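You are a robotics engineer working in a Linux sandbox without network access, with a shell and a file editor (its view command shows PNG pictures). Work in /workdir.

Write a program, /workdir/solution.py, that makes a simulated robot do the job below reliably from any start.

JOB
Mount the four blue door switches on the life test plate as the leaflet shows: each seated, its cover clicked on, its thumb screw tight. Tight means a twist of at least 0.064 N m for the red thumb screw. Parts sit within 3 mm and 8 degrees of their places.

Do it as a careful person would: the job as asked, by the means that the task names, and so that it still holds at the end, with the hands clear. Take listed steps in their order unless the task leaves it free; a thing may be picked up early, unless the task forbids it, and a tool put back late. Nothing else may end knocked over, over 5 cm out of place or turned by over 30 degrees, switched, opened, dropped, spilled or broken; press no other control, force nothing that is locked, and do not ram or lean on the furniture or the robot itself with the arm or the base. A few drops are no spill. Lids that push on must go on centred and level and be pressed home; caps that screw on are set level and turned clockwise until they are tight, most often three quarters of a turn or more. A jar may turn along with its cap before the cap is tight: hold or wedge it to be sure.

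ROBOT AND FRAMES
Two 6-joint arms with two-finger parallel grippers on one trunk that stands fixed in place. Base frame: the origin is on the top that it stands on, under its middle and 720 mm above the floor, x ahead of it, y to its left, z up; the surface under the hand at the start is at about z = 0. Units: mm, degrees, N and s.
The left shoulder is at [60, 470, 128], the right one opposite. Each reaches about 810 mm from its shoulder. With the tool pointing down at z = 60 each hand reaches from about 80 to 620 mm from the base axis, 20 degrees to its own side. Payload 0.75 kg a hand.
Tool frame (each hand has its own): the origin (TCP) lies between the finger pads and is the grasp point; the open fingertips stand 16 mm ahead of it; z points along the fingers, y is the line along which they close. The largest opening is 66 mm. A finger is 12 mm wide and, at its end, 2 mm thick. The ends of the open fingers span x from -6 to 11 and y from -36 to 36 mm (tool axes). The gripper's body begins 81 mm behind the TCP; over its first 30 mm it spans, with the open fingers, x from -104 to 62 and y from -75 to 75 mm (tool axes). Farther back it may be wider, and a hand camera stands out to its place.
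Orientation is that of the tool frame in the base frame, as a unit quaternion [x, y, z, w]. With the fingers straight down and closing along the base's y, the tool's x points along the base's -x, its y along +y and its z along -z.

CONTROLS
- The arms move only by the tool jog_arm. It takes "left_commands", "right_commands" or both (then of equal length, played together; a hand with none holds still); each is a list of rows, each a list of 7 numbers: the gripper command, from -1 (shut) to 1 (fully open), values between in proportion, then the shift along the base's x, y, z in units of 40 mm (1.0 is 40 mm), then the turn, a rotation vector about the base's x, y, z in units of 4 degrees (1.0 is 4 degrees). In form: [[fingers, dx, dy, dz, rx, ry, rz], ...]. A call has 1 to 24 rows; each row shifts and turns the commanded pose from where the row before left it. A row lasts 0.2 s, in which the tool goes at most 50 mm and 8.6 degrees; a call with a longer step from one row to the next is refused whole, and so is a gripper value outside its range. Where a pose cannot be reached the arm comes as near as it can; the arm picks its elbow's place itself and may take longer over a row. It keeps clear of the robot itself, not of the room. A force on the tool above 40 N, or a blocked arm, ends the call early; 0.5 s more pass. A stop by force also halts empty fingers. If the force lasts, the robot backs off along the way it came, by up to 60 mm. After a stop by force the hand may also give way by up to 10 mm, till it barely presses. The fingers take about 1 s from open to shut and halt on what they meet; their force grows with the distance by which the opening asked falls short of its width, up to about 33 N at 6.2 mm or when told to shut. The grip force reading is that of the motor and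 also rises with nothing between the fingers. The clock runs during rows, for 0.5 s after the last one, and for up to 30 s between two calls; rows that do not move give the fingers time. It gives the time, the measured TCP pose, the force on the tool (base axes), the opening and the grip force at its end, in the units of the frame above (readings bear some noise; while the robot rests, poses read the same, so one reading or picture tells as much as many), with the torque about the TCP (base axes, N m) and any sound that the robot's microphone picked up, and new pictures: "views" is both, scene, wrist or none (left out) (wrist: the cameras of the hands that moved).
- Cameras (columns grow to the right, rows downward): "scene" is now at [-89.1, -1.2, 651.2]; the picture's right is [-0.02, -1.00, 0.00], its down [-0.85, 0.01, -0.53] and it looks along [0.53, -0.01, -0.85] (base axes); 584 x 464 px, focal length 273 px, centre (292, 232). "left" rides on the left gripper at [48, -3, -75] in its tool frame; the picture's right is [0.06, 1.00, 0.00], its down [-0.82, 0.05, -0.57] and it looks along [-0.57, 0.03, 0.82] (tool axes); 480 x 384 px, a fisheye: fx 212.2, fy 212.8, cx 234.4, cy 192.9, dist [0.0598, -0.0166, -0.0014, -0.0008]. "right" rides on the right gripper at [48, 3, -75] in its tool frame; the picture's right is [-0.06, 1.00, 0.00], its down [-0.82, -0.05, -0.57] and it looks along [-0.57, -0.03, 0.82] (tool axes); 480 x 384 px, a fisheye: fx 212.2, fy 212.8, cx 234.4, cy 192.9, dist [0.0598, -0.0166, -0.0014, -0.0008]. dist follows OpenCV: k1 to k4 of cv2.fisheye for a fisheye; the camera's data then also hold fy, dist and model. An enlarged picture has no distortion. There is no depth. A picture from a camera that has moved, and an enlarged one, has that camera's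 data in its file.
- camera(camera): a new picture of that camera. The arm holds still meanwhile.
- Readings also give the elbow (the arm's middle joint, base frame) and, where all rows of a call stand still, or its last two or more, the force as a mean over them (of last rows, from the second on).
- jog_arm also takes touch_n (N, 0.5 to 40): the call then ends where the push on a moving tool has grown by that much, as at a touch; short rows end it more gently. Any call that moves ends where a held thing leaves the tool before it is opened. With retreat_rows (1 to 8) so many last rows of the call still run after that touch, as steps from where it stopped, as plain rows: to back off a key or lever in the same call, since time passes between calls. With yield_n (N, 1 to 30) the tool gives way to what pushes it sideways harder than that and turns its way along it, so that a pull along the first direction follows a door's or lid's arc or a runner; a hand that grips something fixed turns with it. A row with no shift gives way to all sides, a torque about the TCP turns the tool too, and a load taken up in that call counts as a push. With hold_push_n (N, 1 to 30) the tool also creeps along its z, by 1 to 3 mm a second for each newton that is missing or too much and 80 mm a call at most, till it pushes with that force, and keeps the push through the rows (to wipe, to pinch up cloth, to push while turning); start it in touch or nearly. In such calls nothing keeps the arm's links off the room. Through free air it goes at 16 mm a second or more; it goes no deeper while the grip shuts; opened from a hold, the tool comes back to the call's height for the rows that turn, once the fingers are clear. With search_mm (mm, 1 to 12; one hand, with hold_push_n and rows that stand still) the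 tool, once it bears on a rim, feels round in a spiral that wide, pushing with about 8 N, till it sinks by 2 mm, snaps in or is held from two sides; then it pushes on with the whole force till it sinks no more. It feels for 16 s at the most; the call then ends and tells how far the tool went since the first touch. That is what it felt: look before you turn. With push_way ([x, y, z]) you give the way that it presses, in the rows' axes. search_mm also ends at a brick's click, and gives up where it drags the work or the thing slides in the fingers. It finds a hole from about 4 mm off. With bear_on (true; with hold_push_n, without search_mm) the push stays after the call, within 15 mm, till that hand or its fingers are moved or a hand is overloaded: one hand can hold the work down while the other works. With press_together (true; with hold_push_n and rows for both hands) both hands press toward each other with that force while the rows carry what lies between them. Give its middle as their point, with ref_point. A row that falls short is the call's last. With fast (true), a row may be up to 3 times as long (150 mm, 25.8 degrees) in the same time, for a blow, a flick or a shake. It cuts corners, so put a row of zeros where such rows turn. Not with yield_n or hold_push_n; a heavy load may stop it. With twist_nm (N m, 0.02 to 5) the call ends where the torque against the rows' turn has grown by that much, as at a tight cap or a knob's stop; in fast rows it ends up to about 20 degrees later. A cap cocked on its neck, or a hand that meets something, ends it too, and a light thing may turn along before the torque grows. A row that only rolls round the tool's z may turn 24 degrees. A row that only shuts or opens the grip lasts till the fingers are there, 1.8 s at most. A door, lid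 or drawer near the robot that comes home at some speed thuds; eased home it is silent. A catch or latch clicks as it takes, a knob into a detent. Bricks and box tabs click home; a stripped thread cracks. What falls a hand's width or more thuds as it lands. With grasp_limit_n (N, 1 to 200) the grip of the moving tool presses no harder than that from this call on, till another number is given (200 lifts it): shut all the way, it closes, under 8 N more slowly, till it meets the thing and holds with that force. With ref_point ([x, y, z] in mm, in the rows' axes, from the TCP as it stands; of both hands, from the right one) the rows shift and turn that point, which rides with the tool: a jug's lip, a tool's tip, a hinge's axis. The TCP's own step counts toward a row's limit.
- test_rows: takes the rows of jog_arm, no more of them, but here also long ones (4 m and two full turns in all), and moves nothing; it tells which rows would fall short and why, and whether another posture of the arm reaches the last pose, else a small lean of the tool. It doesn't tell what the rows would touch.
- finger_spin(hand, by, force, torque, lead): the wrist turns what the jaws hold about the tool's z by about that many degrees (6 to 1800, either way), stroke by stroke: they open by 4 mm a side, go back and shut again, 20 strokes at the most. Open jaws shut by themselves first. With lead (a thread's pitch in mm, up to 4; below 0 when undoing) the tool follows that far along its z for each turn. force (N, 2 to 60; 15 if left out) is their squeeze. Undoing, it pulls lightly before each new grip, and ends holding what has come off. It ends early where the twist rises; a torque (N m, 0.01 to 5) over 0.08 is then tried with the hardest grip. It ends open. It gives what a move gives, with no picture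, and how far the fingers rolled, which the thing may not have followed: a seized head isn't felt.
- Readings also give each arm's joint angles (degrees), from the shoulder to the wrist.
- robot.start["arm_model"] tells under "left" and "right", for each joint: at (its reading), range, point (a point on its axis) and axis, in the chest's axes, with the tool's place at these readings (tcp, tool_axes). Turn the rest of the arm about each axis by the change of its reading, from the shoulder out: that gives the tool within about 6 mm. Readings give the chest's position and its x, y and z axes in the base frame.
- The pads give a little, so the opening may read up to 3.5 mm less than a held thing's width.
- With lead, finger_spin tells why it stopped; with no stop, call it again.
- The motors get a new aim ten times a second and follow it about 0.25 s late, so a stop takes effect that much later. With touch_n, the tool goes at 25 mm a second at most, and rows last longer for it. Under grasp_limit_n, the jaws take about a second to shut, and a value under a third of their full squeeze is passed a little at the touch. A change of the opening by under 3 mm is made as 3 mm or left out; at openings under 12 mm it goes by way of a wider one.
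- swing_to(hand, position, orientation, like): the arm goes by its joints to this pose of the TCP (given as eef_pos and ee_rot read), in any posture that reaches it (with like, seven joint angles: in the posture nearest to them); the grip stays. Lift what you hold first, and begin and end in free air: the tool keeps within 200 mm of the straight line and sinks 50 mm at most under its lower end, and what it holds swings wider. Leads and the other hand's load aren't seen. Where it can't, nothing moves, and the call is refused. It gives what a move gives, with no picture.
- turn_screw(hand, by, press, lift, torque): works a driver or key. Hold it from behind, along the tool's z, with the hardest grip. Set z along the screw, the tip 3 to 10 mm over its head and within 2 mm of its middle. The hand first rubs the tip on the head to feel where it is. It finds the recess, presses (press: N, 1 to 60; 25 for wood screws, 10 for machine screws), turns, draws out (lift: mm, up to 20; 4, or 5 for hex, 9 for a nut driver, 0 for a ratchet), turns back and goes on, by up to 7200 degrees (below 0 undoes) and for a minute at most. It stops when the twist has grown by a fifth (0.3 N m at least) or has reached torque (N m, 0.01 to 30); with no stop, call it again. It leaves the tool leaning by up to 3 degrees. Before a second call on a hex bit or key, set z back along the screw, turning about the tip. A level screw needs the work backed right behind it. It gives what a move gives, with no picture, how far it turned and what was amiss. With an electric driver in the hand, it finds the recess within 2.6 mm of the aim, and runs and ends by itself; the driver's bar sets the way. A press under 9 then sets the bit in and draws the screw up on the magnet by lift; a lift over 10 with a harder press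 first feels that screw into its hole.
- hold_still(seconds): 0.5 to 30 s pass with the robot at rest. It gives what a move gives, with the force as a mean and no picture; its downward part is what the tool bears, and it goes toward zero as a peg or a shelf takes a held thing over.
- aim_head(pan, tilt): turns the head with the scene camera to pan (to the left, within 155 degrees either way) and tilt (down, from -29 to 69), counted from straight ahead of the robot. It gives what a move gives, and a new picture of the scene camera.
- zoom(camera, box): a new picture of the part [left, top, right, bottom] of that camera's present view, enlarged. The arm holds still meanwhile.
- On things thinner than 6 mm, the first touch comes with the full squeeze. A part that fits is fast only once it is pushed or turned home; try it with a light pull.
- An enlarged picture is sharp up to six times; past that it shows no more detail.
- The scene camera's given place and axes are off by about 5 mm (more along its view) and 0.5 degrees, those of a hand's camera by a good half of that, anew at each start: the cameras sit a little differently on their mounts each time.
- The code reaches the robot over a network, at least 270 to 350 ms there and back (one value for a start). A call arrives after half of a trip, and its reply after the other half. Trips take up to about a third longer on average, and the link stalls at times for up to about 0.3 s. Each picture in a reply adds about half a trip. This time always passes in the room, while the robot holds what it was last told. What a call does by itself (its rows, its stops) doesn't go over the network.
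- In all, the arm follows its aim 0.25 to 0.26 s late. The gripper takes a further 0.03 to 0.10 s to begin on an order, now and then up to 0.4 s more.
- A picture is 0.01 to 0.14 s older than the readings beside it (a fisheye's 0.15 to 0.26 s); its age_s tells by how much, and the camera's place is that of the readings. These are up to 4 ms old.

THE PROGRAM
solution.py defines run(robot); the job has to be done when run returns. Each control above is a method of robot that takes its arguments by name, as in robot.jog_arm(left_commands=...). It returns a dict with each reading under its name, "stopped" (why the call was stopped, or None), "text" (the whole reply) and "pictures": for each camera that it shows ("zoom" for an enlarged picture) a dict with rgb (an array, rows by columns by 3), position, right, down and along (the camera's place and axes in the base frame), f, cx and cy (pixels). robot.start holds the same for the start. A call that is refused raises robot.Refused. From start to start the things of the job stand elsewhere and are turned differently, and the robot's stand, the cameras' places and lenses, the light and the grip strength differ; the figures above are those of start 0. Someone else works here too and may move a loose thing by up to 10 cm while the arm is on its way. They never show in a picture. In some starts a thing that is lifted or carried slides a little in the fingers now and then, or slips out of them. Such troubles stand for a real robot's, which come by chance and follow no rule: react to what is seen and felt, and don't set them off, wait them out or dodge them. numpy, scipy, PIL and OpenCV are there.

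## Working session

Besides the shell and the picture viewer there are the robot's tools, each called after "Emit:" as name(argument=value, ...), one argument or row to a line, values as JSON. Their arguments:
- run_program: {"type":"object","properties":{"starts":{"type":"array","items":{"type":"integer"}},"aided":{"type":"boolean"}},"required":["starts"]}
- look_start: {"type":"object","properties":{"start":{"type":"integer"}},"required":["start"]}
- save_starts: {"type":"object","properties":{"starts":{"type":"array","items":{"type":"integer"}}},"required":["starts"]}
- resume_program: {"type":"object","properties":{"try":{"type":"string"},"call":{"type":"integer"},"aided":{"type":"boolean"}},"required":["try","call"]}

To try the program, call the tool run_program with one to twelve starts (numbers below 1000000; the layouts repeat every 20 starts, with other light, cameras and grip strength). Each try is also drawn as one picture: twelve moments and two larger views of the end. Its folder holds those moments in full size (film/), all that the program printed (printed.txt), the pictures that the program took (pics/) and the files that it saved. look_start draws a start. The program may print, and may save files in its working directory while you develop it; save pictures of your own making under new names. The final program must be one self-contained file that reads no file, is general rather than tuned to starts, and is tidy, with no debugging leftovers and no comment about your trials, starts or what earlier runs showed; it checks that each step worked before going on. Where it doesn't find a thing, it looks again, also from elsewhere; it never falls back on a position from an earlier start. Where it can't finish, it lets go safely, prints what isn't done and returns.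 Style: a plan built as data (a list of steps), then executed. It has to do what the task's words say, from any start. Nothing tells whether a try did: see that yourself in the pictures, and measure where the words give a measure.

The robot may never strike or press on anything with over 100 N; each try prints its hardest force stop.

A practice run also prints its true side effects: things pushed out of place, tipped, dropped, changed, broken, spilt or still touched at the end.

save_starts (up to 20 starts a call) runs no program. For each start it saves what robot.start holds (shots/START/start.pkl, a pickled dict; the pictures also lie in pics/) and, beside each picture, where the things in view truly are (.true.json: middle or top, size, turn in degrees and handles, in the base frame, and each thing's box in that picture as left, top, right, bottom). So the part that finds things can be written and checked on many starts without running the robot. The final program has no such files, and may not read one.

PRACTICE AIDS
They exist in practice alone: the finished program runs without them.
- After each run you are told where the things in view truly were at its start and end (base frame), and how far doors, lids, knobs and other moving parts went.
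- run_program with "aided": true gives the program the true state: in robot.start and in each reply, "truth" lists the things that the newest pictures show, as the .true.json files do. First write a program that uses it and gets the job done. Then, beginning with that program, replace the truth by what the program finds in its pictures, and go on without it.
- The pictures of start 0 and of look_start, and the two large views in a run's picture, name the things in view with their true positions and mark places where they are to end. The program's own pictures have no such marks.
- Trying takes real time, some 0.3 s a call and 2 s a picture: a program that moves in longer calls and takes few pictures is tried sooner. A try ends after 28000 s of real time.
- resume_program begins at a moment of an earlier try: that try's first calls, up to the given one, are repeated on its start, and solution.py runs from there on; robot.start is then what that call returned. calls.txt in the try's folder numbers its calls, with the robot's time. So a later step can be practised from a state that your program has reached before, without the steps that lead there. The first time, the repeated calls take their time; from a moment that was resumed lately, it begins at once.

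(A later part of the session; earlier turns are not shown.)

```bash
cd /workdir && cat src/f_survey.py
```

```text
# ---------------------------------------------------------------- finding things on the bench

BENCH = box(-10, 560, -340, 480, 0, 40)     # where the things of the job may lie
LEVEL = (30, 30, 0.05, 0.05, 0.05, 20)      # how freely a thing that stands on the bench is fitted
LYING = (30, 30, 2, 8, 8, 20)               # and one that may lean on something


def sharp_picture(robot, whole, focal=1200.0):
    """One sharp picture of the bench, put together from enlarged ones that are exposed alike."""
    corners = np.clip(whole.project(BENCH), 0, whole.size - 1).round()
    low, high = corners.min(0), corners.max(0)
    factor = focal / whole.f
    tile = (whole.size / factor).astype(int)
    counts = np.ceil((high - low) / (tile - 2)).astype(int)
    centre = (whole.centre - low) * factor
    canvas = np.zeros((*((high - low - 2) * factor).astype(int)[::-1], 3), np.uint8)
    for corner in itertools.product(*(np.linspace(a, b - size, n) for a, b, size, n in zip(low, high, tile, counts))):
        left, top = np.clip(np.round(corner), 0, whole.size - tile).astype(int).tolist()
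        right, bottom = left + int(tile[0]), top + int(tile[1])
        part = Picture.of(robot.zoom(camera="scene", box=[left, top, right, bottom])["pictures"]["zoom"])
        small = cv2.resize(part.rgb, (right - left, bottom - top), interpolation=cv2.INTER_AREA)
        gain = np.median((whole.rgb[top:bottom, left:right] + 1.0) / (small + 1.0), axis=(0, 1)).astype(np.float32)
        warp = np.c_[np.eye(2) * focal / part.f, centre - part.centre * focal / part.f]
        cv2.warpAffine(np.clip(part.rgb * gain, 0, 255).astype(np.uint8), warp, canvas.shape[1::-1], canvas,
                       borderMode=cv2.BORDER_TRANSPARENT)
    return Picture(canvas, focal, centre, part.frame)


def best(fits):
    return max(fits, key=lambda found: found.quality)


def locate(picture, body, guesses, radius, sigma=LEVEL, keep=3, screens=()):
    """The best fit of a body that lies within radius of one of the guessed poses, at about that pose's height."""
    view = picture.around(np.vstack([apply(guess, body.bounds) for guess in guesses]), radius + 8)
    fits = [fit(view, body, slid_level(view, body, guess, pixels), sigma=sigma, screens=screens)
            for _, pixels, guess in search(view, body, guesses, radius, screens, keep)]
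    return best([Fit(guesses[0]), *fits])


def spots(picture, likeness, z, size, least):
    """Places at height z around which the picture is most like something, the likeliest first."""
    scale = picture.scale(picture.on_level(picture.size / 2, z))
    density = cv2.GaussianBlur(likeness.astype(np.float32), (0, 0), size / 4 * scale)
    places = []
    peaks = np.argwhere((density == cv2.dilate(density, np.ones((9, 9)))) & (density > least))
    for v, u in sorted(peaks, key=lambda peak: -density[tuple(peak)]):
        place = picture.on_level((u, v), z)
        if (BENCH[0, :2] - 60 < place[:2]).all() and (place[:2] < BENCH[-1, :2] + 60).all():
            if all(norm(place - other) > 20 for other in places):
                places.append(place)
    return places


def find_plate(picture):
    """The plate shows as four green sockets in a row."""
    small = picture.halved()
    greens = spots(small, small.stuff[GREEN], 22, 36, 0.25)[:16]
    fits = [Fit(np.eye(4))]
    for a, b in itertools.permutations(greens, 2):
        inner = [min(norm(a + (b - a) * share - other) for other in greens) for share in (1 / 3, 2 / 3)]
        if abs(norm(a - b) - np.ptp(list(STATIONS.values()))) < 16 and max(inner) < 14:
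            guess = shift(*(a + b)[:2] / 2) @ turn(z=np.degrees(np.arctan2(*(a - b)[1::-1])) - 90) @ shift(x=-2)
            fits.append(locate(picture, PLATE, [guess @ turn(z=yaw) for yaw in (-3, 0, 3)], 14, (30, 30, 8, 0.3, 0.3, 20), keep=1))
    return best(fits)


def find_leaflets(picture, plate):
    """The leaflets stand in a row behind the plate."""
    leaflets = []
    fits = [locate(picture, LEAFLET, [plate @ shift(210, y) @ turn(z=yaw) for yaw in range(-12, 13, 3)], 110, (30, 30, 3, 0.5, 1, 20), keep=2)
            for y in range(-640, 300, 160)]
    for found in sorted(fits, key=lambda found: -found.quality):
        if found.quality > 0.35 and all(gap(found.frame, other)[0] > 300 for _, other in leaflets):
            leaflets.append((LEAFLET, found.frame))
    return leaflets


def find_blocks(picture, known):
    """The black blocks on the bench: the screw holder, the switch carrier and trays of other jobs."""
    small = picture.halved()
    dark = (small.shade < 0.55) & (small.stuff[BLUE] < 0.5) & (small.stuff[GREEN] < 0.5) & (small.stuff[RED] < 0.5) & ~small.covered(known)
    dark = cv2.morphologyEx(dark.astype(np.uint8), cv2.MORPH_OPEN, np.ones((5, 5)))
    blocks = []
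    for contour in cv2.findContours(dark, cv2.RETR_EXTERNAL, cv2.CHAIN_APPROX_SIMPLE)[0]:
        outline = np.array([small.on_level(pixel, 12)[:2] for pixel in contour[:, 0]], np.float32)
        middle, (width, length), yaw = cv2.minAreaRect(outline)
        if width > length:
            width, length, yaw = length, width, yaw + 90
        if width < 18 or length < 70 or not small.holds(contour[:, 0]).all():
            continue
        guess = shift(*middle) @ turn(z=yaw)
        found, body = max(((locate(picture, body, [guess @ turn(z=a) for a in (-4, 0, 4)], 16, keep=1), body) for body in (HOLDER, CARRIER)),
                          key=lambda item: item[0].quality)
        tray = Body([(box(-width / 2, width / 2, -length / 2, length / 2, 0, 30), DARK)])
        blocks.append((body, found.frame) if found.quality > 0.55 else (tray, guess))
    return blocks


def identify(picture, kind, place, screens, rare):
    """The best fit of a part that lies about at a place, in one of its usual or of its rare ways to rest."""
    fits = [Fit(shift(*place))]
    for lean, rarity in kind.leans.items():
        if (rarity > 0) == rare:
            found = locate(picture, kind.body, shift(*place[:2]) @ kind.resting(lean), 20, LYING, 2, screens)
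            fits.append(Fit(found.frame, found.quality - rarity))
    return best(fits)


def find_parts(picture, kind, count, known, expected):
    """Up to count loose parts of a kind among the known things; the expected poses are tried first."""
    sure, least = (0.62, 0.5) if kind.colour == GREY else (0.6, 0.3)
    small = picture.halved()
    shown = small.stuff[kind.colour] * ~small.covered([thing for thing in known if thing[0] is not PLATE])
    if kind.colour == GREY:
        shown *= (0.42 < small.shade) & (small.shade < 0.9)
    places = spots(small, shown, kind.body.middle[2], 22, 0.45 if kind.colour == GREY else 0.2)[:count + 12]
    fits = [locate(picture, kind.body, [frame], 5, LYING, 1, near(known, frame[:3, 3], 60)) for frame in expected]

    def chosen(threshold):
        parts = []
        for found in sorted(fits, key=lambda found: -found.quality):
            part = Part(kind, found.frame)
            if found.quality > threshold and all(norm(part.middle - other.middle) > 17 for other in parts):
                parts.append(part)
        return parts[:count]

    for rare, place in itertools.product((False, True), places):
        parts = chosen(sure)
        if len(parts) < count and all(norm(part.middle - place) > 24 for part in parts):
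            fits.append(identify(picture, kind, place, near(known, place, 50), rare))
    return chosen(least)


class Bench:
    """What stands where, as far as the cameras have shown."""

    def __init__(self, robot):
        self.robot, self.plate, self.correction = robot, None, np.eye(4)
        self.fixtures, self.loose, self.mounted = [], [], {}

    def things(self, without=None):
        parts = [part for part in [*self.mounted.values(), *self.loose] if part is not without]
        return self.fixtures + [(part.kind.body, part.frame) for part in parts]

    def home(self, kind, station):
        return self.plate @ shift(y=STATIONS[station]) @ kind.home

    def missing(self, kind):
        return len(STATIONS) - sum(part.kind is kind for part in [*self.mounted.values(), *self.loose])

    def pictures(self):
        whole = Picture.of(self.robot.camera(camera="scene")["pictures"]["scene"])
        sharp = sharp_picture(self.robot, whole)
        whole.frame = sharp.frame = self.correction @ sharp.frame
        return whole, sharp

    def find_plate(self):
        """Find the plate, and from now on take the scene camera's place from it."""
        found = find_plate(self.pictures()[1])
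        if found.quality < 0.45:
            raise Trouble("the plate is not in view")
        self.plate = shift(*found.frame[:2, 3]) @ turn(z=rotvec(found.frame)[2])
        self.correction = shift(z=-found.frame[2, 3]) @ self.correction

    def survey(self):
        """Look where the fixtures and the loose parts are now."""
        whole, sharp = self.pictures()
        self.fixtures = [(PLATE, self.plate), (POLE, shift()), (ARM_BASE, shift(60, 470)), (ARM_BASE, shift(60, -470))]
        self.fixtures += find_leaflets(whole, self.plate)
        before, self.loose = self.loose, []
        self.fixtures += find_blocks(sharp, self.things())
        self.add_parts(sharp, before)

    def add_parts(self, picture, expected=(), screens=()):
        """Seek the missing parts in a picture."""
        for kind in (SWITCH, SCREW, COVER):
            if self.missing(kind):
                frames = [part.frame for part in expected if part.kind is kind]
                self.loose += find_parts(picture, kind, self.missing(kind), [*self.things(), *screens], frames)
```

```bash
cd /workdir && cat src/g_plan.py
```

```text
# ---------------------------------------------------------------- planning grasps and routes

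JOINT_LOW = np.array([-30, -60, 29, -125, 14, -166])    # the range that plans keep to
JOINT_HIGH = np.array([75.5, 66, 160, 125, 120, 166])
JOINT_ZONE = np.array([3, 10, 20, 20, 15, 15])          # how near to its ends a posture gets awkward
HOVER = 45          # how far back from a part the hand looks at it
LIFT = 36           # how far a part is lifted before it travels
AT_HAND = (20, 14)  # how far a grasp may be from the one that the hand hovers over, mm and degrees
WIDE, NARROW, RELEASE = 17, 10, 11  # how much wider than a part the fingers open to take it, in tight places, and to let go
MOST_TILT = 52      # of a hand that picks or sets down
MOST_SLOPE = 0.55   # of the line along which its fingers close
TIP = np.array([2.5, 0, 16])    # between the fingertips, in the tool frame
PALM = Body([(box(-20, 20, -76, 76, -102, -76), DARK), (box(18, 63, -13, 13, -96, -73), DARK),
             (box(-108, -72, -30, 30, -140, -98), DARK), (box(-72, -36, -30, 30, -140, -110), DARK),
             (box(-36, 30, -34, 34, -235, -88), DARK)], spacing=14)
FLOOR = Body([(box(-500, 1000, -1000, 1000, -100, 0), ANY)], spacing=500)


@cache
def hand_points(opening):
    """Points on the hand, in the tool frame, and how far each has to keep from things."""
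    finger = np.vstack([box(-1.7, 8.4, 0, 1.6, 16, 16), box(-16, 16, 4, 20.5, -24, -24), box(-25, 25, 6, 25, -50, -50)])
    points = Body([(finger[::2] + [0, opening / 2, 0], DARK)], spacing=4).points
    points = np.vstack([points, points * [1, -1, 1], PALM.points])
    return points, np.minimum(0.8 + 0.1 * (TIP[2] - points[:, 2]), 12)


def clearance(arm, joints, opening, things, load=()):
    """How much room an arm and the points of its load have to spare among the things, up to 25 mm."""
    _, elbow, wrist, tool = (arm.base @ frame for frame in arm.linkage.links(joints + arm.offsets))
    points, margins = hand_points(round(opening))
    points = np.vstack([apply(tool, np.vstack([points, *load])), np.linspace(elbow[:3, 3], wrist[:3, 3], 7)])
    margins = np.r_[margins, np.full(len(points) - len(margins) - 7, 2), np.full(7, 45)]
    return min(25, *((body.distance(apply(inv(frame), points), 70) - margins).min() for body, frame in things))


def tilt(tools):
    return np.degrees(np.arccos(np.clip(-tools[..., 2, 2], -1, 1)))


def effort(arm, tools):
    """How awkward tool poses are to reach and to lift from; endless where it can't be done."""
    joints = np.stack([arm.solve(tools), arm.solve(shift(z=LIFT) @ tools)])
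    room = (np.minimum(joints - JOINT_LOW, JOINT_HIGH - joints) / JOINT_ZONE).min(0)
    lowest = (tools[..., 2, :3] @ PALM.corners.T).min(-1) + tools[..., 2, 3]
    possible = (room > 0).all(-1) & (lowest > 11) & (np.abs(joints[0] - joints[1]).max(-1) < 30)
    return np.where(possible, 3 * (np.maximum(1 - room, 0) ** 2).sum(-1) + (tilt(tools) / 25) ** 2 + (np.maximum(22 - lowest, 0) / 8) ** 2, np.inf)


def crowding(arm, tools, opening, things):
    """What it costs that the hand comes so near to things in these poses."""
    spare = 4
    for joints in arm.solve(np.array(tools)):
        spare = min(spare, clearance(arm, joints, opening, things))
        if spare < -3:
            return np.inf
    return ((4 - spare) / 2) ** 2


def route(arm, goal, things, load=()):
    """Postures by which an arm gets to a goal posture with room to spare: it rises and draws back as far as it has to."""
    things = [*things, (FLOOR, np.eye(4))]

    def spare(joints):
        return clearance(arm, joints, arm.opening if arm.holding else max(arm.opening, 33 * (arm.grip + 1)), things, load)

    def shortfall(postures):
        ends = [(spare(end), arm.tool(end)) for end in (arm.read, goal)]
        worst = 0
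        for start, end in zip([arm.read, *postures], postures):
            for joints in arm.between(start, end, 22, 10):
                wanted = min(22, *(room + 0.3 * gap(tool, arm.tool(joints))[0] for room, tool in ends))
                worst = max(worst, wanted - 3 - spare(joints))
        return worst

    options = []
    for rise, draw in ((0, 0), (5, 0), (10, 0), (8, 8), (17, 0), (17, 12), (26, 20), (36, 34)):
        raised = [np.clip(end + [0, -rise, draw, 0, 0, 0], np.minimum(end, JOINT_LOW), np.maximum(end, JOINT_HIGH)) for end in (arm.read, goal)]
        postures = [*raised, goal] if rise else [goal]
        options.append((shortfall(postures), postures))
        if options[-1][0] <= 0:
            break
    return min(options, key=lambda option: option[0])[1]


@cache
def pinch_grasps(kind):
    """Tool poses in a part's frame that close on it, and the pinch that each uses."""
    grasps, pinches = [], []
    for pinch, pitch, side in itertools.product(kind.pinches, range(0, 360, 5), (1, -1)):
        way = rot(pinch.axis * pitch) @ (-X if pinch.axis is Z else -Z)
        grasps.append(pose(np.c_[np.cross(side * pinch.axis, way), side * pinch.axis, way], pinch.centre) @ shift(*Z * pinch.depth - TIP))
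        pinches.append(pinch)
    return np.array(grasps), pinches


@dataclass
class Move:
    """How an arm is to take a part, and where the part is to go."""
    arm: Arm
    part: Part
    pinch: Pinch
    opening: float
    tool: np.ndarray    # the tool's pose on the part as it lies
    grasp: np.ndarray   # the same in the part's frame
    cost: float
    goal: np.ndarray = None
    mounts: bool = False

    @property
    def hover(self):
        return self.tool @ shift(z=-HOVER)


def ways_to_take(arm, part, failures):
    """Every way in which the arm could close on the part, things around it aside."""
    grasps, pinches = pinch_grasps(part.kind)
    widths, depths, is_spare = np.array([(pinch.width, pinch.depth, pinch is not pinches[0]) for pinch in pinches]).T
    floor, moves = part.kind.lowest(part.frame), []
    for frame in part.kind.alike(part.frame):
        tools = frame @ grasps
        slope = np.abs(tools[:, 2, 1])
        openings = np.minimum(widths + np.where(slope < 0.2, WIDE, NARROW), 66)
        lowest = tools[:, 2, :3] @ TIP + tools[:, 2, 3] - 5.4 * np.abs(tools[:, 2, 0]) - (openings / 2 + 1.6) * slope
        back = np.maximum(floor + 1.2 - lowest, 0) / np.maximum(-tools[:, 2, 2], 0.1)
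        tools[:, :3, 3] -= tools[:, :3, 2] * back[:, None]
        usable = np.flatnonzero((tilt(tools) < MOST_TILT) & (back < depths) & (slope < MOST_SLOPE))
        if len(usable):
            costs = effort(arm, tools[usable]) + (6 * (back / depths) ** 2 + (slope / 0.25) ** 2 + 3 * is_spare)[usable]
            moves += [Move(arm, part, pinches[k], openings[k], tools[k], inv(frame) @ tools[k], cost)
                      for k, cost in zip(usable, costs) if np.isfinite(cost)]
    if moves:
        tools = np.array([move.tool for move in moves])
        extra = sum(5 * close(tools, tool, 15, 20) for tool in failures) - 3 * close(tools, arm.pose @ shift(z=HOVER), *AT_HAND)
        for move, cost in zip(moves, extra):
            move.cost += cost
    return moves


def roomiest(moves, onward, things, count=16):
    """The best moves once room for the hand is counted; onward is the least that each will cost afterwards."""
    ranked, totals = [], onward + [move.cost for move in moves]
    for k in np.argsort(totals)[:200]:
        if not np.isfinite(totals[k]) or (len(ranked) >= count and totals[k] >= ranked[count - 1][0]):
            break
        move = moves[k]
        tools = [move.tool, move.tool @ shift(z=-18), move.hover]
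        cost, opening = crowding(move.arm, tools, move.opening, things), move.opening
        if cost > 1.5:
            narrow = move.pinch.width + NARROW
            cost, opening = min((cost, opening), (1.5 + crowding(move.arm, tools, narrow, things), narrow))
        if np.isfinite(cost):
            ranked.append((totals[k] + cost, replace(move, cost=move.cost + cost, opening=opening)))
            ranked.sort(key=lambda item: item[0])
    return [move for _, move in ranked[:count]]


def cheapest(moves, goals, price, things):
    """The move and goal that cost least; price tells what the tool's poses at the goals cost."""
    if not moves:
        return None
    tools = goals @ np.array([move.grasp for move in moves])[:, None]
    costs, checked = price(tools) + [[move.cost] for move in moves], set()
    while len(checked) < 200 and np.isfinite(costs.min()):
        row, column = pair = np.unravel_index(costs.argmin(), costs.shape)
        move = moves[row]
        if pair in checked:
            return replace(move, goal=goals[column], cost=costs[pair])
        checked.add(pair)
        costs[pair] += crowding(move.arm, [tools[pair], tools[pair] @ shift(z=-25)], move.pinch.width + RELEASE, things)
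    return None


def mounting_effort(arm, kind, tools):
    return np.where(tilt(tools) < kind.most_tilt, effort(arm, tools) + 2 * (tilt(tools) / kind.most_tilt) ** 2, np.inf)


def plan_mounting(arm, part, home, things, failures):
    """The best way for an arm to take a part straight to its home, if there is one."""
    moves = [move for move in ways_to_take(arm, part, failures) if move.pinch is part.kind.pinches[0]]
    if not moves:
        return None
    goals, price = part.kind.alike(home), partial(mounting_effort, arm, part.kind)
    onward = price(goals @ np.array([move.grasp for move in moves])[:, None]).min(1)
    move = cheapest(roomiest(moves, onward, things), goals, price, things)
    return move and replace(move, mounts=True)


def free_places(arms, part, lean, home, things):
    """Poses in which a part could be laid on the bench, and how much trouble it would still be to mount it from each."""
    kind = part.kind
    grid = at_height(np.array(list(itertools.product(range(110, 460, 25), range(-250, 380, 25)))), 5)
    room = np.min([body.distance(apply(inv(frame), grid), 55) for body, frame in things], axis=0)
    free = (room > 33) & (norm(grid - home[:3, 3], axis=1) < 260)
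    goals = np.array([shift(x, y) for x, y, _ in grid[free]])[:, None] @ kind.resting(lean, 30)
    values = 30 + 200 * kind.leans[lean] + norm(goals[..., :3, 3] - home[:3, 3], axis=-1) / 15
    grasps, pinches = pinch_grasps(kind)
    grasps = grasps[[pinch is pinches[0] and k % 4 < 2 for k, pinch in enumerate(pinches)]]
    grasps = grasps[(tilt(goals[0, 0] @ grasps) < MOST_TILT - 8) & (np.abs((goals[0, 0] @ grasps)[:, 2, 1]) < 0.1)]
    for arm in arms if len(grasps) else ():
        for grasp, cost in zip(grasps, mounting_effort(arm, kind, kind.alike(home) @ grasps[:, None]).min(1)):
            if np.isfinite(cost):
                values = np.minimum(values, cost + 1.5 * effort(arm, goals @ grasp))
    values += (((55 - room) / 10) ** 2 + norm(grid - part.middle, axis=1) / 150)[free, None]
    return goals.reshape(-1, 4, 4), values.ravel()


def plan_setting_down(arms, moves, home, things):
    """The best of the moves, all of one part, that lays it where it is easier to mount."""
    part, plans = moves[0].part, []
    for lean, rarity in part.kind.leans.items():
        if rarity and any(plans):
            break
        goals, values = free_places(arms, part, lean, home, things)
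        values[close(goals, part.frame, 30, 25)] = np.inf
        for arm in {move.arm for move in moves}:
            def price(tools):
                slope = np.abs(tools[..., 2, 1])
                return np.where((tilt(tools) < MOST_TILT) & (slope < MOST_SLOPE), values + effort(arm, tools) + (slope / 0.25) ** 2, np.inf)
            own = [move for move in moves if move.arm is arm]
            tools = goals[0] @ np.array([move.grasp for move in own])
            onward = np.where((tilt(tools) < MOST_TILT) & (np.abs(tools[:, 2, 1]) < MOST_SLOPE), (tilt(tools) / 25) ** 2, np.inf)
            plans.append(cheapest(roomiest(own, onward, things), goals, price, things))
    return min(filter(None, plans), key=lambda move: move.cost, default=None)
```

```bash
cd /workdir && cat dev/core.py dev/exp.py dev/sim_plan.py dev/data.py dev/lay.py; cat solution.py
```

```text
import glob as _g
for _f in sorted(_g.glob('/workdir/src/[a-y]_*.py')): exec(compile(open(_f).read(),_f,'exec'))
import pickle,sys,time
np.set_printoptions(precision=2,suppress=True,linewidth=200)
class Logged:
    """records every call"""
    def __init__(s,robot): s._r=robot; s.log=[]; s.start=robot.start; s.Refused=robot.Refused; s.tag=None
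    def __getattr__(s,name):
        def call(**kw):
            r=getattr(s._r,name)(**kw); s.log.append(dict(call=name,kw=kw,tag=s.tag,r={k:v for k,v in r.items() if k!='pictures'},pic={k:{a:b for a,b in v.items() if a!='rgb'} for k,v in r.get('pictures',{}).items()})); return r
        return call
    def save(s,**extra): pickle.dump(dict(log=s.log,start={k:v for k,v in s.start.items() if k!='pictures'},**extra),open('log.pkl','wb'))
def draw(pic,body,frame,screens=(),zoom=1,img=None):
    im=cv2.resize(np.clip(pic.rgb,0,255).astype(np.uint8)[...,::-1],None,fx=zoom,fy=zoom,interpolation=cv2.INTER_CUBIC) if img is None else img
    t=Trace(pic,body,frame,screens)
    if len(t.index)<2: return im
    t.match(frame,1.5*t.tolerance)
    for p,g,o,s,l in zip(t.pixels,t.tangent,t.offset,t.strength,t.body.length[t.index]):
        c=(0,255,0) if abs(o)<t.tolerance and s>.25 else (0,255,255) if s>.25 and abs(o)<2*t.tolerance else (255,0,255)
        h=g*min(l*t.scale*.25,2.5)
        a=((p-h+.5)*zoom-.5)*16; b=((p+h+.5)*zoom-.5)*16
        cv2.line(im,tuple(a.astype(int)),tuple(b.astype(int)),c,1,cv2.LINE_AA,4)
    return im
def loadpic(path):
    import json
    d=json.load(open(path[:-4]+'.json')); d['rgb']=cv2.imread(path)[...,::-1]; return d
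def pk(P): return (P.rgb,P.f,P.centre,P.frame)
def checkpoint(robot,name,**state):
    arms=[v for v in state.values() if isinstance(v,Arm)]
    for a in arms: a.robot=None
    pickle.dump({k:(('arm',v.__dict__) if isinstance(v,Arm) else v) for k,v in state.items()},open(name+'.pkl','wb'))
    for a in arms: a.robot=robot
    print('checkpoint',name,'after call',len(robot.log))
def restore(robot,path):
    st=pickle.load(open(path,'rb'))
    for k,v in st.items():
        if isinstance(v,tuple) and v and isinstance(v[0],str) and v[0]=='arm':
            a=Arm.__new__(Arm); a.__dict__.update(v[1]); a.robot=robot; st[k]=a
    return st
_n=[0]
def show(name,pic,*items,screens=()):
    im=None
    for k,(b,f) in enumerate(items): im=draw(pic,b,f,[s for s in list(screens)+list(items) if s[0] is not b],img=im)
    if im is None: im=pic.rgb[...,::-1]
    _n[0]+=1; cv2.imwrite('o%02d_%s.png'%(_n[0],name),im)
def tw(T): return np.r_[T[:3,3],rotvec(T)]
def st(A,name=''):
    r=A.reply; print(name,'pos',A.pose[:3,3],'F',np.array(r[A.side+'_contact_force']),'open',A.opening,'g',r[A.side+'_grasp_force'],'lag',A.aim-A.read, [l for l in r['text'].split('\n') if 'sound' in l.lower() or 'click' in l.lower() or 'thud' in l.lower()] or '')
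from core import *
def rest(A):
    return A.solve(shift(250,A.linkage.shoulder[1],220)@DOWN)
def park(A):
    q=rest(A); mid=q.copy(); mid[0]=A.read[0]
    A.move(A.tool(mid),A.tool(q))
def sight(A,F,pts=None,screens=(),cal=True):
    P=A.look(apply(A.pose,box(-30,70,-60,60,50,50)) if pts is None else pts,least=60)
    sc=[A.fingers,*screens]
    f=fit(P,PLATE,F,spread=3,screens=sc,sigma=(5,5,5,1,1,1))
    print('plate',round(f.quality,2),tw(inv(F)@f.frame)); show('plate',P,(PLATE,f.frame),screens=sc)
    if f.quality>.4 and cal: A.calibrate(f.frame,F)
    return f,P
def see(A,body,guess,radius=10,yaws=(0,),name='see',sigma=(10,10,3,3,3,10),screens=()):
    P=A.look(apply(guess,body.bounds)+0,least=55)
    sc=[A.fingers,*screens]
    f=locate(P,body,[turned_about(guess,rot((0,0,a)),apply(guess,body.middle)) for a in yaws],radius,sigma=sigma,screens=sc)
    print(name,round(f.quality,2),tw(inv(guess)@f.frame)); show(name,P,(body,f.frame),screens=sc)
    return f.frame
def inhand(A,body,guess,name='hand',sigma=(2,2,2,4,4,4)):
    P=A.look(apply(guess,body.bounds)+0,least=55)
    sc=[A.fingers]
    f=fit(P,body,guess,spread=3,sigma=sigma,screens=sc)
    print(name,round(f.quality,2),tw(inv(guess)@f.frame)); show(name,P,(body,f.frame),A.fingers)
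    return inv(A.pose)@f.frame
def err(A,goal,name=''):
    print(name,'err',A.pose[:3,3]-goal[:3,3],rotvec(A.pose@inv(goal)),'F',np.array(A.reply[A.side+'_contact_force']))
def up(T,z): return shift(z=z)@T
def main(go):
    def run(robot):
        robot=Logged(robot); out={}
        try: go(robot,out)
        finally: robot.save(**out)
    return run
def startup(robot,sides='LR'):
    L,R=Arm(robot,'left'),Arm(robot,'right')
    for A in (L,R): A.anchor(); park(A)
    robot.aim_head(pan=0,tilt=62)
    P=bench_picture(robot)
    f=find_plate(P); F=shift(*f.frame[:2,3])@turn(z=rotvec(f.frame)[2]); print('plate',tw(f.frame))
    for A in (R,L):
        if A.side[0].upper() not in sides: continue
        print('mount',A.measure_mount(),tw(A.mount@inv(A.stated_mount)))
        views=[(0,0,0,40),(-70,-15,0,20),(70,-10,10,0),(180,10,-10,30)] if A is L else [(0,0,0,-70),(70,-15,0,-60),(140,0,10,-70),(-50,15,0,-70)]
        for k,(yaw,pitch,roll,y) in enumerate(views):
            T=shift(*apply(F,[10,y,25]))@turn(z=yaw)@DOWN@turn(y=pitch)@turn(x=roll)@shift(z=-85)
            A.move(T); A.play([A.aim])
            P=A.look(apply(A.pose,box(-30,70,-60,60,50,50)),least=80); sc=[A.fingers]
            if k==0: f=locate(P,PLATE,[F@turn(z=a) for a in (-5,-2.5,0,2.5,5)],30,sigma=(30,30,30,6,6,6),screens=sc)
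            else: f=locate(P,PLATE,[F],14,sigma=(10,10,10,3,3,3),screens=sc,keep=1)
            f=fit(P,PLATE,f.frame,spread=1.5,screens=sc); print('plate',round(f.quality,2),tw(inv(F)@f.frame))
            if f.quality>.4: A.calibrate(f.frame,F)
        if A is R: park(A)
    return L,R,F
def world(F,x,y,z=0,true=(301,50)): return F@shift(x-true[0],y-true[1],z)
def pick(A,body,S,grasp,opening,hover=45,name='',height=1.0):
    A.grip=opening/33-1
    U=A.pose; U[2,3]=max(U[2,3],110)
    A.move(U,up(S@grasp,90),S@grasp@shift(z=-hover)); A.play([A.aim])
    S=see(A,body,S,yaws=(-6,0,6),name=name)
    G=S@grasp
    A.glide(G@shift(z=-12)); err(A,G@shift(z=-12),12)
    A.glide(G@shift(z=-3)); err(A,G@shift(z=-3),3)
    A.settle(G,(3,0,16),within=1.2,height=height); err(A,G,'settled')
    A.set_opening(0); st(A,'shut')
    A.glide(up(G,30)); err(A,up(G,30)); st(A)
    return inhand(A,body,A.pose@inv(grasp))
def put_switch(A,F,H,y):
    seat=F@shift(0,y,13); T=seat@inv(H)
    A.move(up(A.pose,50),up(T,80),up(T,30)); A.play([A.aim])
    sight(A,F,screens=[(SWITCH,A.pose@H)])
    H=inhand(A,SWITCH,A.pose@H); foot=H[:3,3]
    at=lambda x,z:seat@shift(x,0,z)@inv(H)
    A.settle(at(-.5,18),foot); err(A,at(-.5,18),18)
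    for x,z in ((-1,10),(-2,4),(-2,-2)):
        A.glide(at(x,z),mm=3); err(A,at(0,0),z)
    A.relax(); err(A,at(0,0),'relaxed')
    A.set_opening(30); st(A,'open')
    A.glide(up(T,40))
    see(A,SWITCH,seat,radius=3,screens=[(PLATE,F)])
def said(A): print('  said:',[l for l in A.reply['text'].split('\n') if not l.startswith(('left','right','chest','head'))],A.reply['stopped'])
def raw(A,n=3,**kw):
    A.take(A.robot.jog_arm(**{A.side+'_commands':[[A.grip,0,0,0,0,0,0]]*n},**kw)); said(A)
def screw_grasp(alpha,deep=5,along=31):
    a=np.radians(alpha); z=-np.array([np.cos(a),0,np.sin(a)]); x=np.array([np.sin(a),0,-np.cos(a)])
    return pose(np.c_[x,np.cross(z,x),z],(0,0,along))@shift(-2.5,0,deep-16)
def lying(F,x,y,yaw): return world(F,x,y,10.05)@turn(z=yaw)@turn(y=-90)@shift(z=-18.5)
def roll(A,to,step=22,**kw):
    n=int(abs(to-A.aim[5])/step)+1; a=A.aim.copy(); e=a.copy(); e[5]=to
    A.play([a+(e-a)*(k+1)/n for k in range(n)],**kw)
"""offline: survey + plan the whole job with perfect execution"""
from data import *
TRUE={0:(301,50),1:(301,50),2:(301,50),15:(301,50),4:(201,50),5:(201,50),7:(301,150),13:(251,50),16:(251,100)}
class R: start=pickle.load(open('/workdir/shots/0/start.pkl','rb'))
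def make(s):
    b=Bench(R); B,W=bench(s),whole(s); b.pictures=lambda:(W,B)
    f=find_plate(B); F=shift(*TRUE[s]); B.frame=W.frame=F@inv(shift(*f.frame[:3,3])@turn(z=rotvec(f.frame)[2]))@B.frame; b.plate=F
    t=time.time(); b.survey(); t1=time.time(); b.survey(); print('start',s,'survey %.1f %.1f'%(t1-t,time.time()-t1),[b.missing(k) for k in KINDS])
    return b
def desc(m):
    q=m.arm.solve(m.tool); q2=m.arm.solve(m.goal@m.grasp)
    return '%s %s(%d,%d) p%d o%d t%d->%s(%d,%d) t%d c%.1f'%(m.arm.side[0],m.part.kind.name[:2],*m.part.middle[:2],m.part.kind.pinches.index(m.pinch) if m.pinch is m.part.kind.pinches[0] else 1,m.opening,tilt(m.tool),'M' if m.mounts else 'S',*apply(m.goal,m.part.kind.body.middle)[:2],tilt(m.goal@m.grasp),m.cost)
def simulate(b,arms,quiet=False):
    n=0
    for kind in KINDS:
        for stn in STATIONS:
            home=b.home(kind,stn); log=[]; t=time.time()
            for hop in range(5):
                parts=[p for p in b.loose if p.kind is kind]
                ms=[m for p in parts for a in arms if (m:=plan_mounting(a,p,home,b.things(p),[]))]
                if not ms:
                    for p in parts:
                        mv=[m for a in arms for m in ways_to_take(a,p,[])]
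                        m=mv and plan_setting_down(arms,mv,home,b.things(p))
                        if m: ms=[m]; break
                if not ms: print('  STUCK',kind.name,[tw(p.frame).round() for p in parts]); return
                m=min(ms,key=lambda m:m.cost); log.append(desc(m)); m.part.frame=m.goal; n+=1
                if m.mounts: b.loose.remove(m.part); b.mounted[kind,stn]=m.part; break
            else: print('  LOOP')
            if not quiet or len(log)>1 or m.cost>12: print('  ',stn,' | '.join(log),'%.1fs'%(time.time()-t))
    print('  moves',n)
if __name__=='__main__':
    arms=[Arm(R,'left'),Arm(R,'right')]
    for s in [int(a) for a in sys.argv[1:]]: simulate(make(s),arms,True)
from core import *
import glob as _g
from lay import things
def bench(s):
    d=pickle.load(open('/workdir/runs/%s_start%d/log.pkl'%('012' if s==0 else '013',s),'rb'))
    b=d['bench']
    return Picture(*b) if isinstance(b,tuple) else Picture.of(b)
STARTS=(0,1,2,4,5,7,13,15,16)
if __name__=='__main__':
    for s in STARTS:
        P=bench(s); print(s,P.size,P.bright); cv2.imwrite(f'/tmp/b{s}.png',P.rgb[...,::-1])
def whole(s): return Picture.of(loadpic(sorted(_g.glob('/workdir/runs/%s_start%d/pics/*_scene.png'%('012' if s==0 else '013',s)))[-1]))
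import json,glob
def things(s):
    out=[]
    for f in glob.glob(f'/workdir/shots/{s}/pics/*.true.json'):
        for t in json.load(open(f))['things']:
            if not any(o['name']==t['name'] and o['centre']==t['centre'] for o in out): out.append(t)
    return out
if __name__=='__main__':
  names=set()
  for s in range(20):
    T=things(s); names|={t['name'] for t in T}
    def f(n): return ' '.join('(%d,%d,%d|%d,%d)'%(*t['centre'],t['yaw'],t['tilt']) for t in T if n in t['name'])
    print(s,'LEAF',f('leaflet'),'HOLD',f('holder'),f('rack'),'CAR',f('carrier'))
  print(names)
import sys; sys.path.insert(0,'/workdir/dev')
from exp import *
def go(robot,out):
    s=restore(robot,'/workdir/runs/021_start0/cal.pkl'); L,R,F=s['L'],s['R'],s['F']
    A=L
    whole=Picture.of(robot.camera(camera='scene')['pictures']['scene']); eye=whole.frame[:3,3]
    c=np.array([230.,120,270]); los=unit(c-eye)
    z=unit(np.array([0,-1,-.5])-los*(los@[0,-1,-.5])); 
    out['v']=[]
    for k,(x,y) in enumerate([(np.cross(los,z),los),(los,np.cross(z,los)),(-los,np.cross(z,-los))]):
        T=pose(np.c_[x,y,z],c)@shift(z=90)
        print(A.solve(T))
        A.move(T); A.play([A.aim])
        px=whole.project(apply(A.pose,box(-130,130,-130,130,-230,30))); lo=np.clip(px.min(0),0,whole.size).astype(int); hi=np.clip(px.max(0),0,whole.size).astype(int)
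        P=Picture.of(robot.zoom(camera='scene',box=[*lo.tolist(),*hi.tolist()])['pictures']['zoom'])
        out['v'].append((pk(P),A.pose,A.read,A.opening))
run=main(go)
```

View /workdir/start0/pics/000_scene.png

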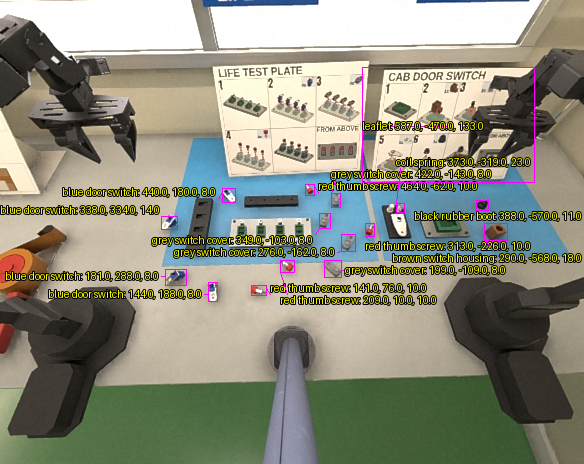

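```bash
cd /workdir && python3 dev/lay.py; ls runs; ls runs/028*; cat shots/0/pics/000_scene.true.json | head -c 5000
```

```text
0 LEAF (587,-470,133|-90,0) HOLD   CAR 
1 LEAF  HOLD   CAR 
2 LEAF  HOLD   CAR 
3 LEAF (587,-470,133|-90,0) HOLD   CAR 
4 LEAF (493,139,133|-87,0) HOLD   CAR 
5 LEAF  HOLD (318,50,8|-90,0)  CAR 
6 LEAF  HOLD   CAR 
7 LEAF  HOLD   CAR 
8 LEAF  HOLD (418,50,8|-90,0)  CAR 
9 LEAF  HOLD   CAR 
10 LEAF  HOLD (418,100,8|-90,0)  CAR 
11 LEAF (587,-470,133|-90,0) HOLD   CAR 
12 LEAF  HOLD (418,50,8|-90,0)  CAR 
13 LEAF  HOLD (368,50,8|-90,0)  CAR 
14 LEAF  HOLD (418,50,8|-90,0)  CAR 
15 LEAF  HOLD (418,50,8|-90,0)  CAR (343,250,8|-90,0)
16 LEAF (537,-420,133|-90,0) HOLD   CAR 
17 LEAF  HOLD (418,50,8|-90,0)  CAR 
18 LEAF  HOLD (418,100,8|-90,0)  CAR 
19 LEAF  HOLD   CAR (343,250,8|-90,0)
{'screw holder', 'leaflet', 'blue door switch', 'coil spring', 'switch plunger', 'brown switch housing', 'grey switch cover', 'switch carrier', 'black rubber boot', 'boot tip', 'red thumb screw'}
002_start0
003_start0
004_start0
005_start0
006_start0
006_start3
007_start0
007_start3
008_start0
009_start0
009_start12
009_start16
009_start3
009_start5
009_start9
010_start0
011_start0
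012_start0
013_start1
013_start13
013_start15
013_start16
013_start2
013_start4
013_start5
013_start7
014_start0
015_start0
016_start0
017_start0
018_start0
019_start0
019_start21
019_start7
020_start0
020_start7
021_start0
022_start0
023_start0
024_start0
025_start0
026_start0
027_start0
028_start0
calls.txt
film
film.png
log.pkl
pics
printed.txt
solution.py
{"time_s": 0.0, "things": [{"name": "blue door switch", "centre": [144.0, 188.0, 8.0], "size": [45.0, 18.0, 28.0], "yaw": -172.0, "tilt": 29, "foot_top_z": [-15.0, 31.0], "box": [208, 282, 217, 301]}, {"name": "blue door switch", "centre": [338.0, 334.0, 14.0], "size": [45.0, 18.0, 28.0], "yaw": 157.0, "tilt": 0, "foot_top_z": [0.0, 28.0], "box": [161, 216, 177, 229]}, {"name": "blue door switch", "centre": [440.0, 180.0, 8.0], "size": [45.0, 18.0, 28.0], "yaw": -134.0, "tilt": 29, "foot_top_z": [-15.0, 31.0], "box": [222, 188, 235, 202]}, {"name": "blue door switch", "centre": [181.0, 288.0, 8.0], "size": [45.0, 18.0, 28.0], "yaw": 122.0, "tilt": 29, "foot_top_z": [-15.0, 31.0], "box": [165, 269, 186, 285]}, {"name": "grey switch cover", "centre": [349.0, -103.0, 8.0], "size": [50.0, 22.0, 15.0], "yaw": -22.0, "tilt": 0, "foot_top_z": [0.0, 15.0], "box": [319, 213, 330, 228]}, {"name": "red thumb screw", "centre": [464.0, -62.0, 10.0], "size": [20.0, 20.0, 37.0], "yaw": 23.0, "tilt": 90, "foot_top_z": [0.0, 20.0], "box": [305, 184, 314, 195]}, {"name": "grey switch cover", "centre": [199.0, -109.0, 8.0], "size": [50.0, 22.0, 15.0], "yaw": 41.0, "tilt": 0, "foot_top_z": [0.0, 15.0], "box": [324, 260, 341, 277]}, {"name": "red thumb screw", "centre": [313.0, -226.0, 10.0], "size": [20.0, 20.0, 37.0], "yaw": -30.0, "tilt": 90, "foot_top_z": [0.0, 20.0], "box": [365, 223, 374, 236]}, {"name": "grey switch cover", "centre":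 [422.0, -143.0, 8.0], "size": [50.0, 22.0, 15.0], "yaw": -11.0, "tilt": 0, "foot_top_z": [0.0, 15.0], "box": [331, 193, 340, 207]}, {"name": "red thumb screw", "centre": [141.0, 76.0, 10.0], "size": [20.0, 20.0, 37.0], "yaw": -107.0, "tilt": 90, "foot_top_z": [0.0, 20.0], "box": [251, 285, 266, 295]}, {"name": "grey switch cover", "centre": [276.0, -162.0, 8.0], "size": [50.0, 22.0, 15.0], "yaw": -32.0, "tilt": 0, "foot_top_z": [0.0, 15.0], "box": [341, 234, 355, 251]}, {"name": "red thumb screw", "centre": [209.0, 10.0, 10.0], "size": [20.0, 20.0, 37.0], "yaw": 51.0, "tilt": 90, "foot_top_z": [0.0, 20.0], "box": [280, 260, 294, 272]}, {"name": "black rubber boot", "centre": [388.0, -570.0, 11.0], "size": [26.0, 26.0, 22.0], "yaw": -90.0, "tilt": 0, "foot_top_z": [0.0, 22.0], "box": [476, 200, 488, 210]}, {"name": "leaflet", "centre": [587.0, -470.0, 133.0], "size": [420.0, 193.0, 265.0], "yaw": -90.0, "tilt": 0, "foot_top_z": [0.0, 265.0], "box": [362, 67, 534, 182]}, {"name": "coil spring", "centre": [373.0, -319.0, 23.0], "size": [14.0, 14.0, 25.0], "yaw": -90.0, "tilt": 0, "foot_top_z": [10.0, 35.0], "box": [396, 203, 404, 212]}, {"name": "brown switch housing", "centre": [290.0, -568.0, 18.0], "size": [44.0, 28.0, 36.0], "yaw": -78.0, "tilt": 0, "foot_top_z": [0.0, 36.0], "box": [484, 223, 507, 240]}]}
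```

```bash
cd /workdir && ls runs/002_start0/pics runs/003_start0/pics | head -40; cat runs/025_start0/solution.py | head -70; cat runs/027_start0/solution.py | head -70
```

```text
runs/002_start0/pics:
000_left.json
000_left.png
000_right.json
000_right.png
000_scene.json
000_scene.png
001_zoom.json
001_zoom.png
002_zoom.json
002_zoom.png
003_zoom.json
003_zoom.png
004_zoom.json
004_zoom.png
005_zoom.json
005_zoom.png
006_zoom.json
006_zoom.png
007_zoom.json
007_zoom.png
008_zoom.json
008_zoom.png
009_zoom.json
009_zoom.png
010_zoom.json
010_zoom.png

runs/003_start0/pics:
000_left.json
000_left.png
000_right.json
000_right.png
000_scene.json
000_scene.png
063_left.json
063_left.png
064_zoom.json
064_zoom.png
065_zoom.json
import sys; sys.path.insert(0,'/workdir/dev')
from exp import *
def go(robot,out):
    s=restore(robot,'/workdir/runs/024_start0/stood.pkl'); L,R,F=s['L'],s['R'],s['F']
    A=R
    S=F@shift(HOLE-.3,-78,37.5); G=S@shift(z=25+16-1)@turn(z=90)@DOWN@turn(z=0); sw=F@shift(-.5,-78,13.5)
    G=S@shift(z=25+16-1)@turn(z=-90)@DOWN
    print(A.solve(G))
    A.move(up(A.pose,50),up(G,60),up(G,35)); A.play([A.aim])
    sight(A,F,screens=[(SCREW,S),(SWITCH,sw),(COVER,sw@shift(z=24)),(SWITCH,sw@shift(y=52))])
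    see(A,SCREW,S,radius=3,sigma=(1,1,1,5,5,.1))
    A.glide(up(G,10)); A.settle(G,(0,0,8)); err(A,G)
    checkpoint(robot,'ready',L=L,R=R,F=F)
    for k in range(4):
        r=robot.finger_spin(hand='right',by=720,force=15,torque=.1,lead=.7); A.take(r); said(A); err(A,G); st(A); print(r['right_joint angles'],r['right_moment'])
        see(A,SCREW,S,radius=5,sigma=(1,1,5,2,2,.1))
run=main(go)
import sys; sys.path.insert(0,'/workdir/dev')
from exp import *
def go(robot,out):
    s=restore(robot,'/workdir/runs/026_start0/k3.pkl'); L,R,F=s['L'],s['R'],s['F']
    A=R
    S=F@shift(HOLE,-78,37.5); G=S@shift(z=25+16-1)@turn(z=-90)@DOWN
    def rep(n): 
        r=A.reply; print(n,'q6 %.1f'%A.read[5],A.pose[:3,3]-G[:3,3],'M',r['right_moment'][2],'lag6 %.2f'%(A.aim-A.read)[5],A.opening,r['right_grasp_force'],[l for l in r['text'].split('\n') if l.startswith(('heard','stopped'))] or '')
    roll(A,-165); G=pose(A.pose[:3,:3],G[:3,3])@shift(x=-1); A.settle(G,(0,0,10)); A.relax(); rep('back')
    A.set_opening(0,grasp_limit_n=200); A.relax(); rep('shut')
    checkpoint(robot,'shut',L=L,R=R,F=F)
    for k in range(60):
        roll(A,A.aim[5]+(8 if (A.aim-A.read)[5]<1 else 4),step=4.1); rep(k)
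        if 'crack' in A.reply['text']: break
    for k in range(3): roll(A,A.aim[5]+8,step=4.1); rep(k)
run=main(go)
```

View /workdir/runs/002_start0/pics/001_zoom.png

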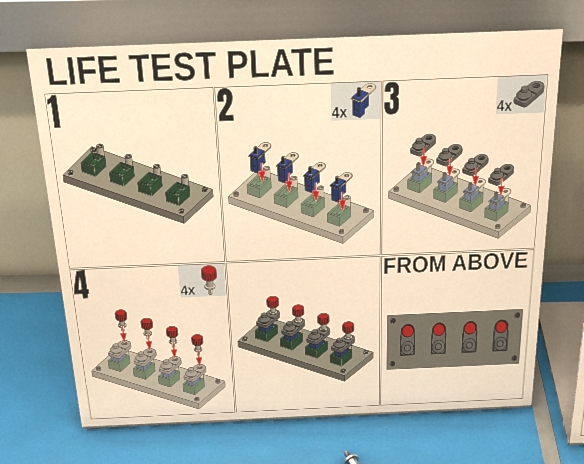

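```bash
cd /workdir && cat runs/027_start0/printed.txt | head -70; cat runs/024_start0/solution.py; cat runs/023_start0/solution.py
```

```text
back q6 -164.6 [0.34 0.18 0.72] M -0.08 lag6 0.00 29.4 0.1 
shut q6 -164.7 [ 0.03 -0.02  0.92] M -0.01 lag6 0.00 18.0 33.0 
checkpoint shut after call 5
0 q6 -157.5 [-0.06  0.08  0.83] M 0.07 lag6 0.78 18.0 32.5 
1 q6 -149.7 [-0.07  0.18  0.83] M 0.05 lag6 0.98 18.0 33.3 
2 q6 -141.5 [-0.16  0.28  0.83] M 0.04 lag6 0.82 18.0 33.2 
3 q6 -133.5 [-0.16  0.37  0.82] M 0.05 lag6 0.76 18.0 33.1 
4 q6 -125.3 [-0.16  0.48  0.83] M 0.04 lag6 0.60 18.0 32.8 
5 q6 -117.5 [-0.36  0.46  0.81] M 0.03 lag6 0.84 18.0 32.9 
6 q6 -109.5 [-0.26  0.56  0.81] M 0.04 lag6 0.80 18.0 33.3 
7 q6 -101.4 [-0.25  0.67  0.83] M 0.06 lag6 0.67 18.0 33.0 
8 q6 -93.2 [-0.26  0.77  0.82] M 0.03 lag6 0.45 18.0 32.8 
9 q6 -85.3 [-0.25  0.86  0.82] M 0.02 lag6 0.60 18.0 32.5 
10 q6 -77.4 [-0.15  0.96  0.82] M 0.05 lag6 0.71 18.0 32.9 
11 q6 -69.2 [-0.05  0.96  0.82] M 0.04 lag6 0.50 18.0 33.4 
12 q6 -61.8 [0.05 1.16 0.82] M 0.11 lag6 1.06 18.0 33.0 
13 q6 -57.8 [0.05 1.26 0.82] M 0.16 lag6 1.08 18.0 32.9 
14 q6 -53.7 [0.16 1.27 0.83] M 0.18 lag6 0.98 18.0 33.2 
15 q6 -45.8 [0.25 1.26 0.82] M 0.2 lag6 1.14 18.0 33.2 
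16 q6 -42.0 [0.45 0.77 0.82] M 0.34 lag6 1.26 18.0 33.8 
17 q6 -37.6 [0.73 0.17 0.69] M 0.27 lag6 0.86 18.3 33.0 
18 q6 -29.6 [ 0.63 -0.13  0.68] M 0.19 lag6 0.88 18.3 33.4 
19 q6 -21.6 [ 0.53 -0.23  0.79] M 0.05 lag6 0.87 18.0 33.0 
20 q6 -13.9 [ 0.43 -0.22  0.8 ] M 0.28 lag6 1.24 18.0 33.2 
21 q6 -10.1 [0.53 0.07 0.8 ] M 0.28 lag6 1.39 18.0 33.2 
22 q6 -6.0 [0.44 0.07 0.8 ] M 0.31 lag6 1.33 18.3 32.9 
23 q6 -1.6 [0.44 0.27 0.81] M 0.25 lag6 0.86 18.3 33.5 
24 q6 6.3 [0.65 0.38 0.82] M 0.11 lag6 1.00 18.0 33.0 
25 q6 10.5 [0.24 0.08 0.82] M 0.17 lag6 0.78 18.0 32.7 
26 q6 18.0 [-0.38 -0.31  0.92] M 0.33 lag6 1.26 18.0 33.1 
27 q6 21.9 [-0.78 -0.51  0.92] M 0.38 lag6 1.35 18.0 32.5 
28 q6 26.3 [-1.39 -0.6   0.94] M 0.27 lag6 1.01 18.3 33.0 
29 q6 30.4 [-2.2  -0.69  1.06] M 0.08 lag6 0.94 18.0 33.0 
30 q6 38.4 [-3.52 -0.6   1.16] M 0.21 lag6 0.89 17.7 32.5 
31 q6 46.2 [-5.23 -0.5   0.98] M 0.16 lag6 1.06 17.1 33.5 
32 q6 50.7 [-6.53 -0.09  1.12] M -0.03 lag6 0.64 15.8 32.1 
33 q6 58.6 [-7.63  0.51  1.05] M 0.01 lag6 0.74 14.9 33.0 
Traceback (most recent call last):
  File "/workdir/dev/exp.py", line 32, in run
    try: go(robot,out)
         ~~^^^^^^^^^^^
  File "solution.py", line 13, in go
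    roll(A,A.aim[5]+(8 if (A.aim-A.read)[5]<1 else 4),step=4.1); rep(k)
    ~~~~^^^^^^^^^^^^^^^^^^^^^^^^^^^^^^^^^^^^^^^^^^^^^^^^^^^^^^^
  File "/workdir/dev/exp.py", line 90, in roll
    A.play([a+(e-a)*(k+1)/n for k in range(n)],**kw)
    ~~~~~~^^^^^^^^^^^^^^^^^^^^^^^^^^^^^^^^^^^^^^^^^^
  File "/workdir/src/e_arm.py", line 147, in play
    raise Trouble(f"the {self.side} arm was held up ({self.reply['stopped'] or 'out of reach'})")
core.Trouble: the right arm was held up (stopped in row 2 (right hand): the held thing left the tool; the commanded pose is now the measured one)
import sys; sys.path.insert(0,'/workdir/dev')
from exp import *
def go(robot,out):
    s=restore(robot,'/workdir/runs/023_start0/cover.pkl'); L,R,F=s['L'],s['R'],s['F']
    A=R
    A.move(up(A.pose,100)); A.anchor()
    S=lying(F,313,-226,-30); grasp=screw_grasp(35); print(A.solve(S@grasp))
    H=pick(A,SCREW,S,grasp,40)
    hole=F@shift(HOLE-.5,-78,38.2)
    for az in range(-180,180,30): print(az,A.solve(hole@turn(z=az)@grasp))
    checkpoint(robot,'held',L=L,R=R,F=F,H=H)
    seat=hole@turn(z=-90)
    T=seat@inv(H); sw=F@shift(-.5,-78,13.5)
    A.move(up(A.pose,80),up(T,60),up(T,25)); A.play([A.aim])
    sight(A,F,pts=apply(F,box(-20,50,-110,0,0,50)),screens=[(SCREW,A.pose@H),(SWITCH,sw),(COVER,sw@shift(z=24)),(SWITCH,sw@shift(y=52))])
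    H=inhand(A,SCREW,A.pose@H); foot=H[:3,3]
    see(A,COVER,sw@shift(z=24),radius=2,screens=[(SCREW,A.pose@H)])
    at=lambda x,z:seat@shift(x,0,z)@inv(H)
    A.settle(at(0,9),foot); err(A,at(0,0),9)
    checkpoint(robot,'over',L=L,R=R,F=F,H=H)
    for z in (5,2,0,-2,-4,-6,-8):
        A.glide(at(0,z),mm=3); err(A,at(0,0),z); said(A)
    inhand(A,SCREW,A.pose@H)
    A.relax(); err(A,at(0,0),'relaxed')
    A.set_opening(34); st(A,'open')
    see(A,SCREW,A.pose@H,radius=3)
    A.glide(A.pose@shift(z=-40))
    see(A,SCREW,seat,radius=3)
    checkpoint(robot,'stood',L=L,R=R,F=F)
run=main(go)
import sys; sys.path.insert(0,'/workdir/dev')
from exp import *
def go(robot,out):
    s=restore(robot,'/workdir/runs/022_start0/over.pkl'); L,R,F,H=s['L'],s['R'],s['F'],s['H']
    A=R
    sw=F@shift(-.5,-78,13.5); seat=sw@shift(z=24); T=seat@inv(H)
    at=lambda x,z:seat@shift(x,0,z)@inv(H)
    for z in (12,8,5,3):
        A.glide(at(0,z),mm=3); err(A,at(0,0),z)
    raw(A,3,hold_push_n=22,search_mm=3); err(A,at(0,0),'search'); st(A)
    inhand(A,COVER,A.pose@H)
    raw(A,3); err(A,at(0,0),'still')
    raw(A,10,hold_push_n=30); err(A,at(0,0),'push'); st(A)
    raw(A,3); err(A,at(0,0),'still')
    A.set_opening(34); st(A,'open')
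    A.glide(up(T,40)); err(A,up(T,40)); st(A)
    see(A,COVER,seat,radius=3,screens=[(PLATE,F)])
    checkpoint(robot,'cover',L=L,R=R,F=F)
run=main(go)
```

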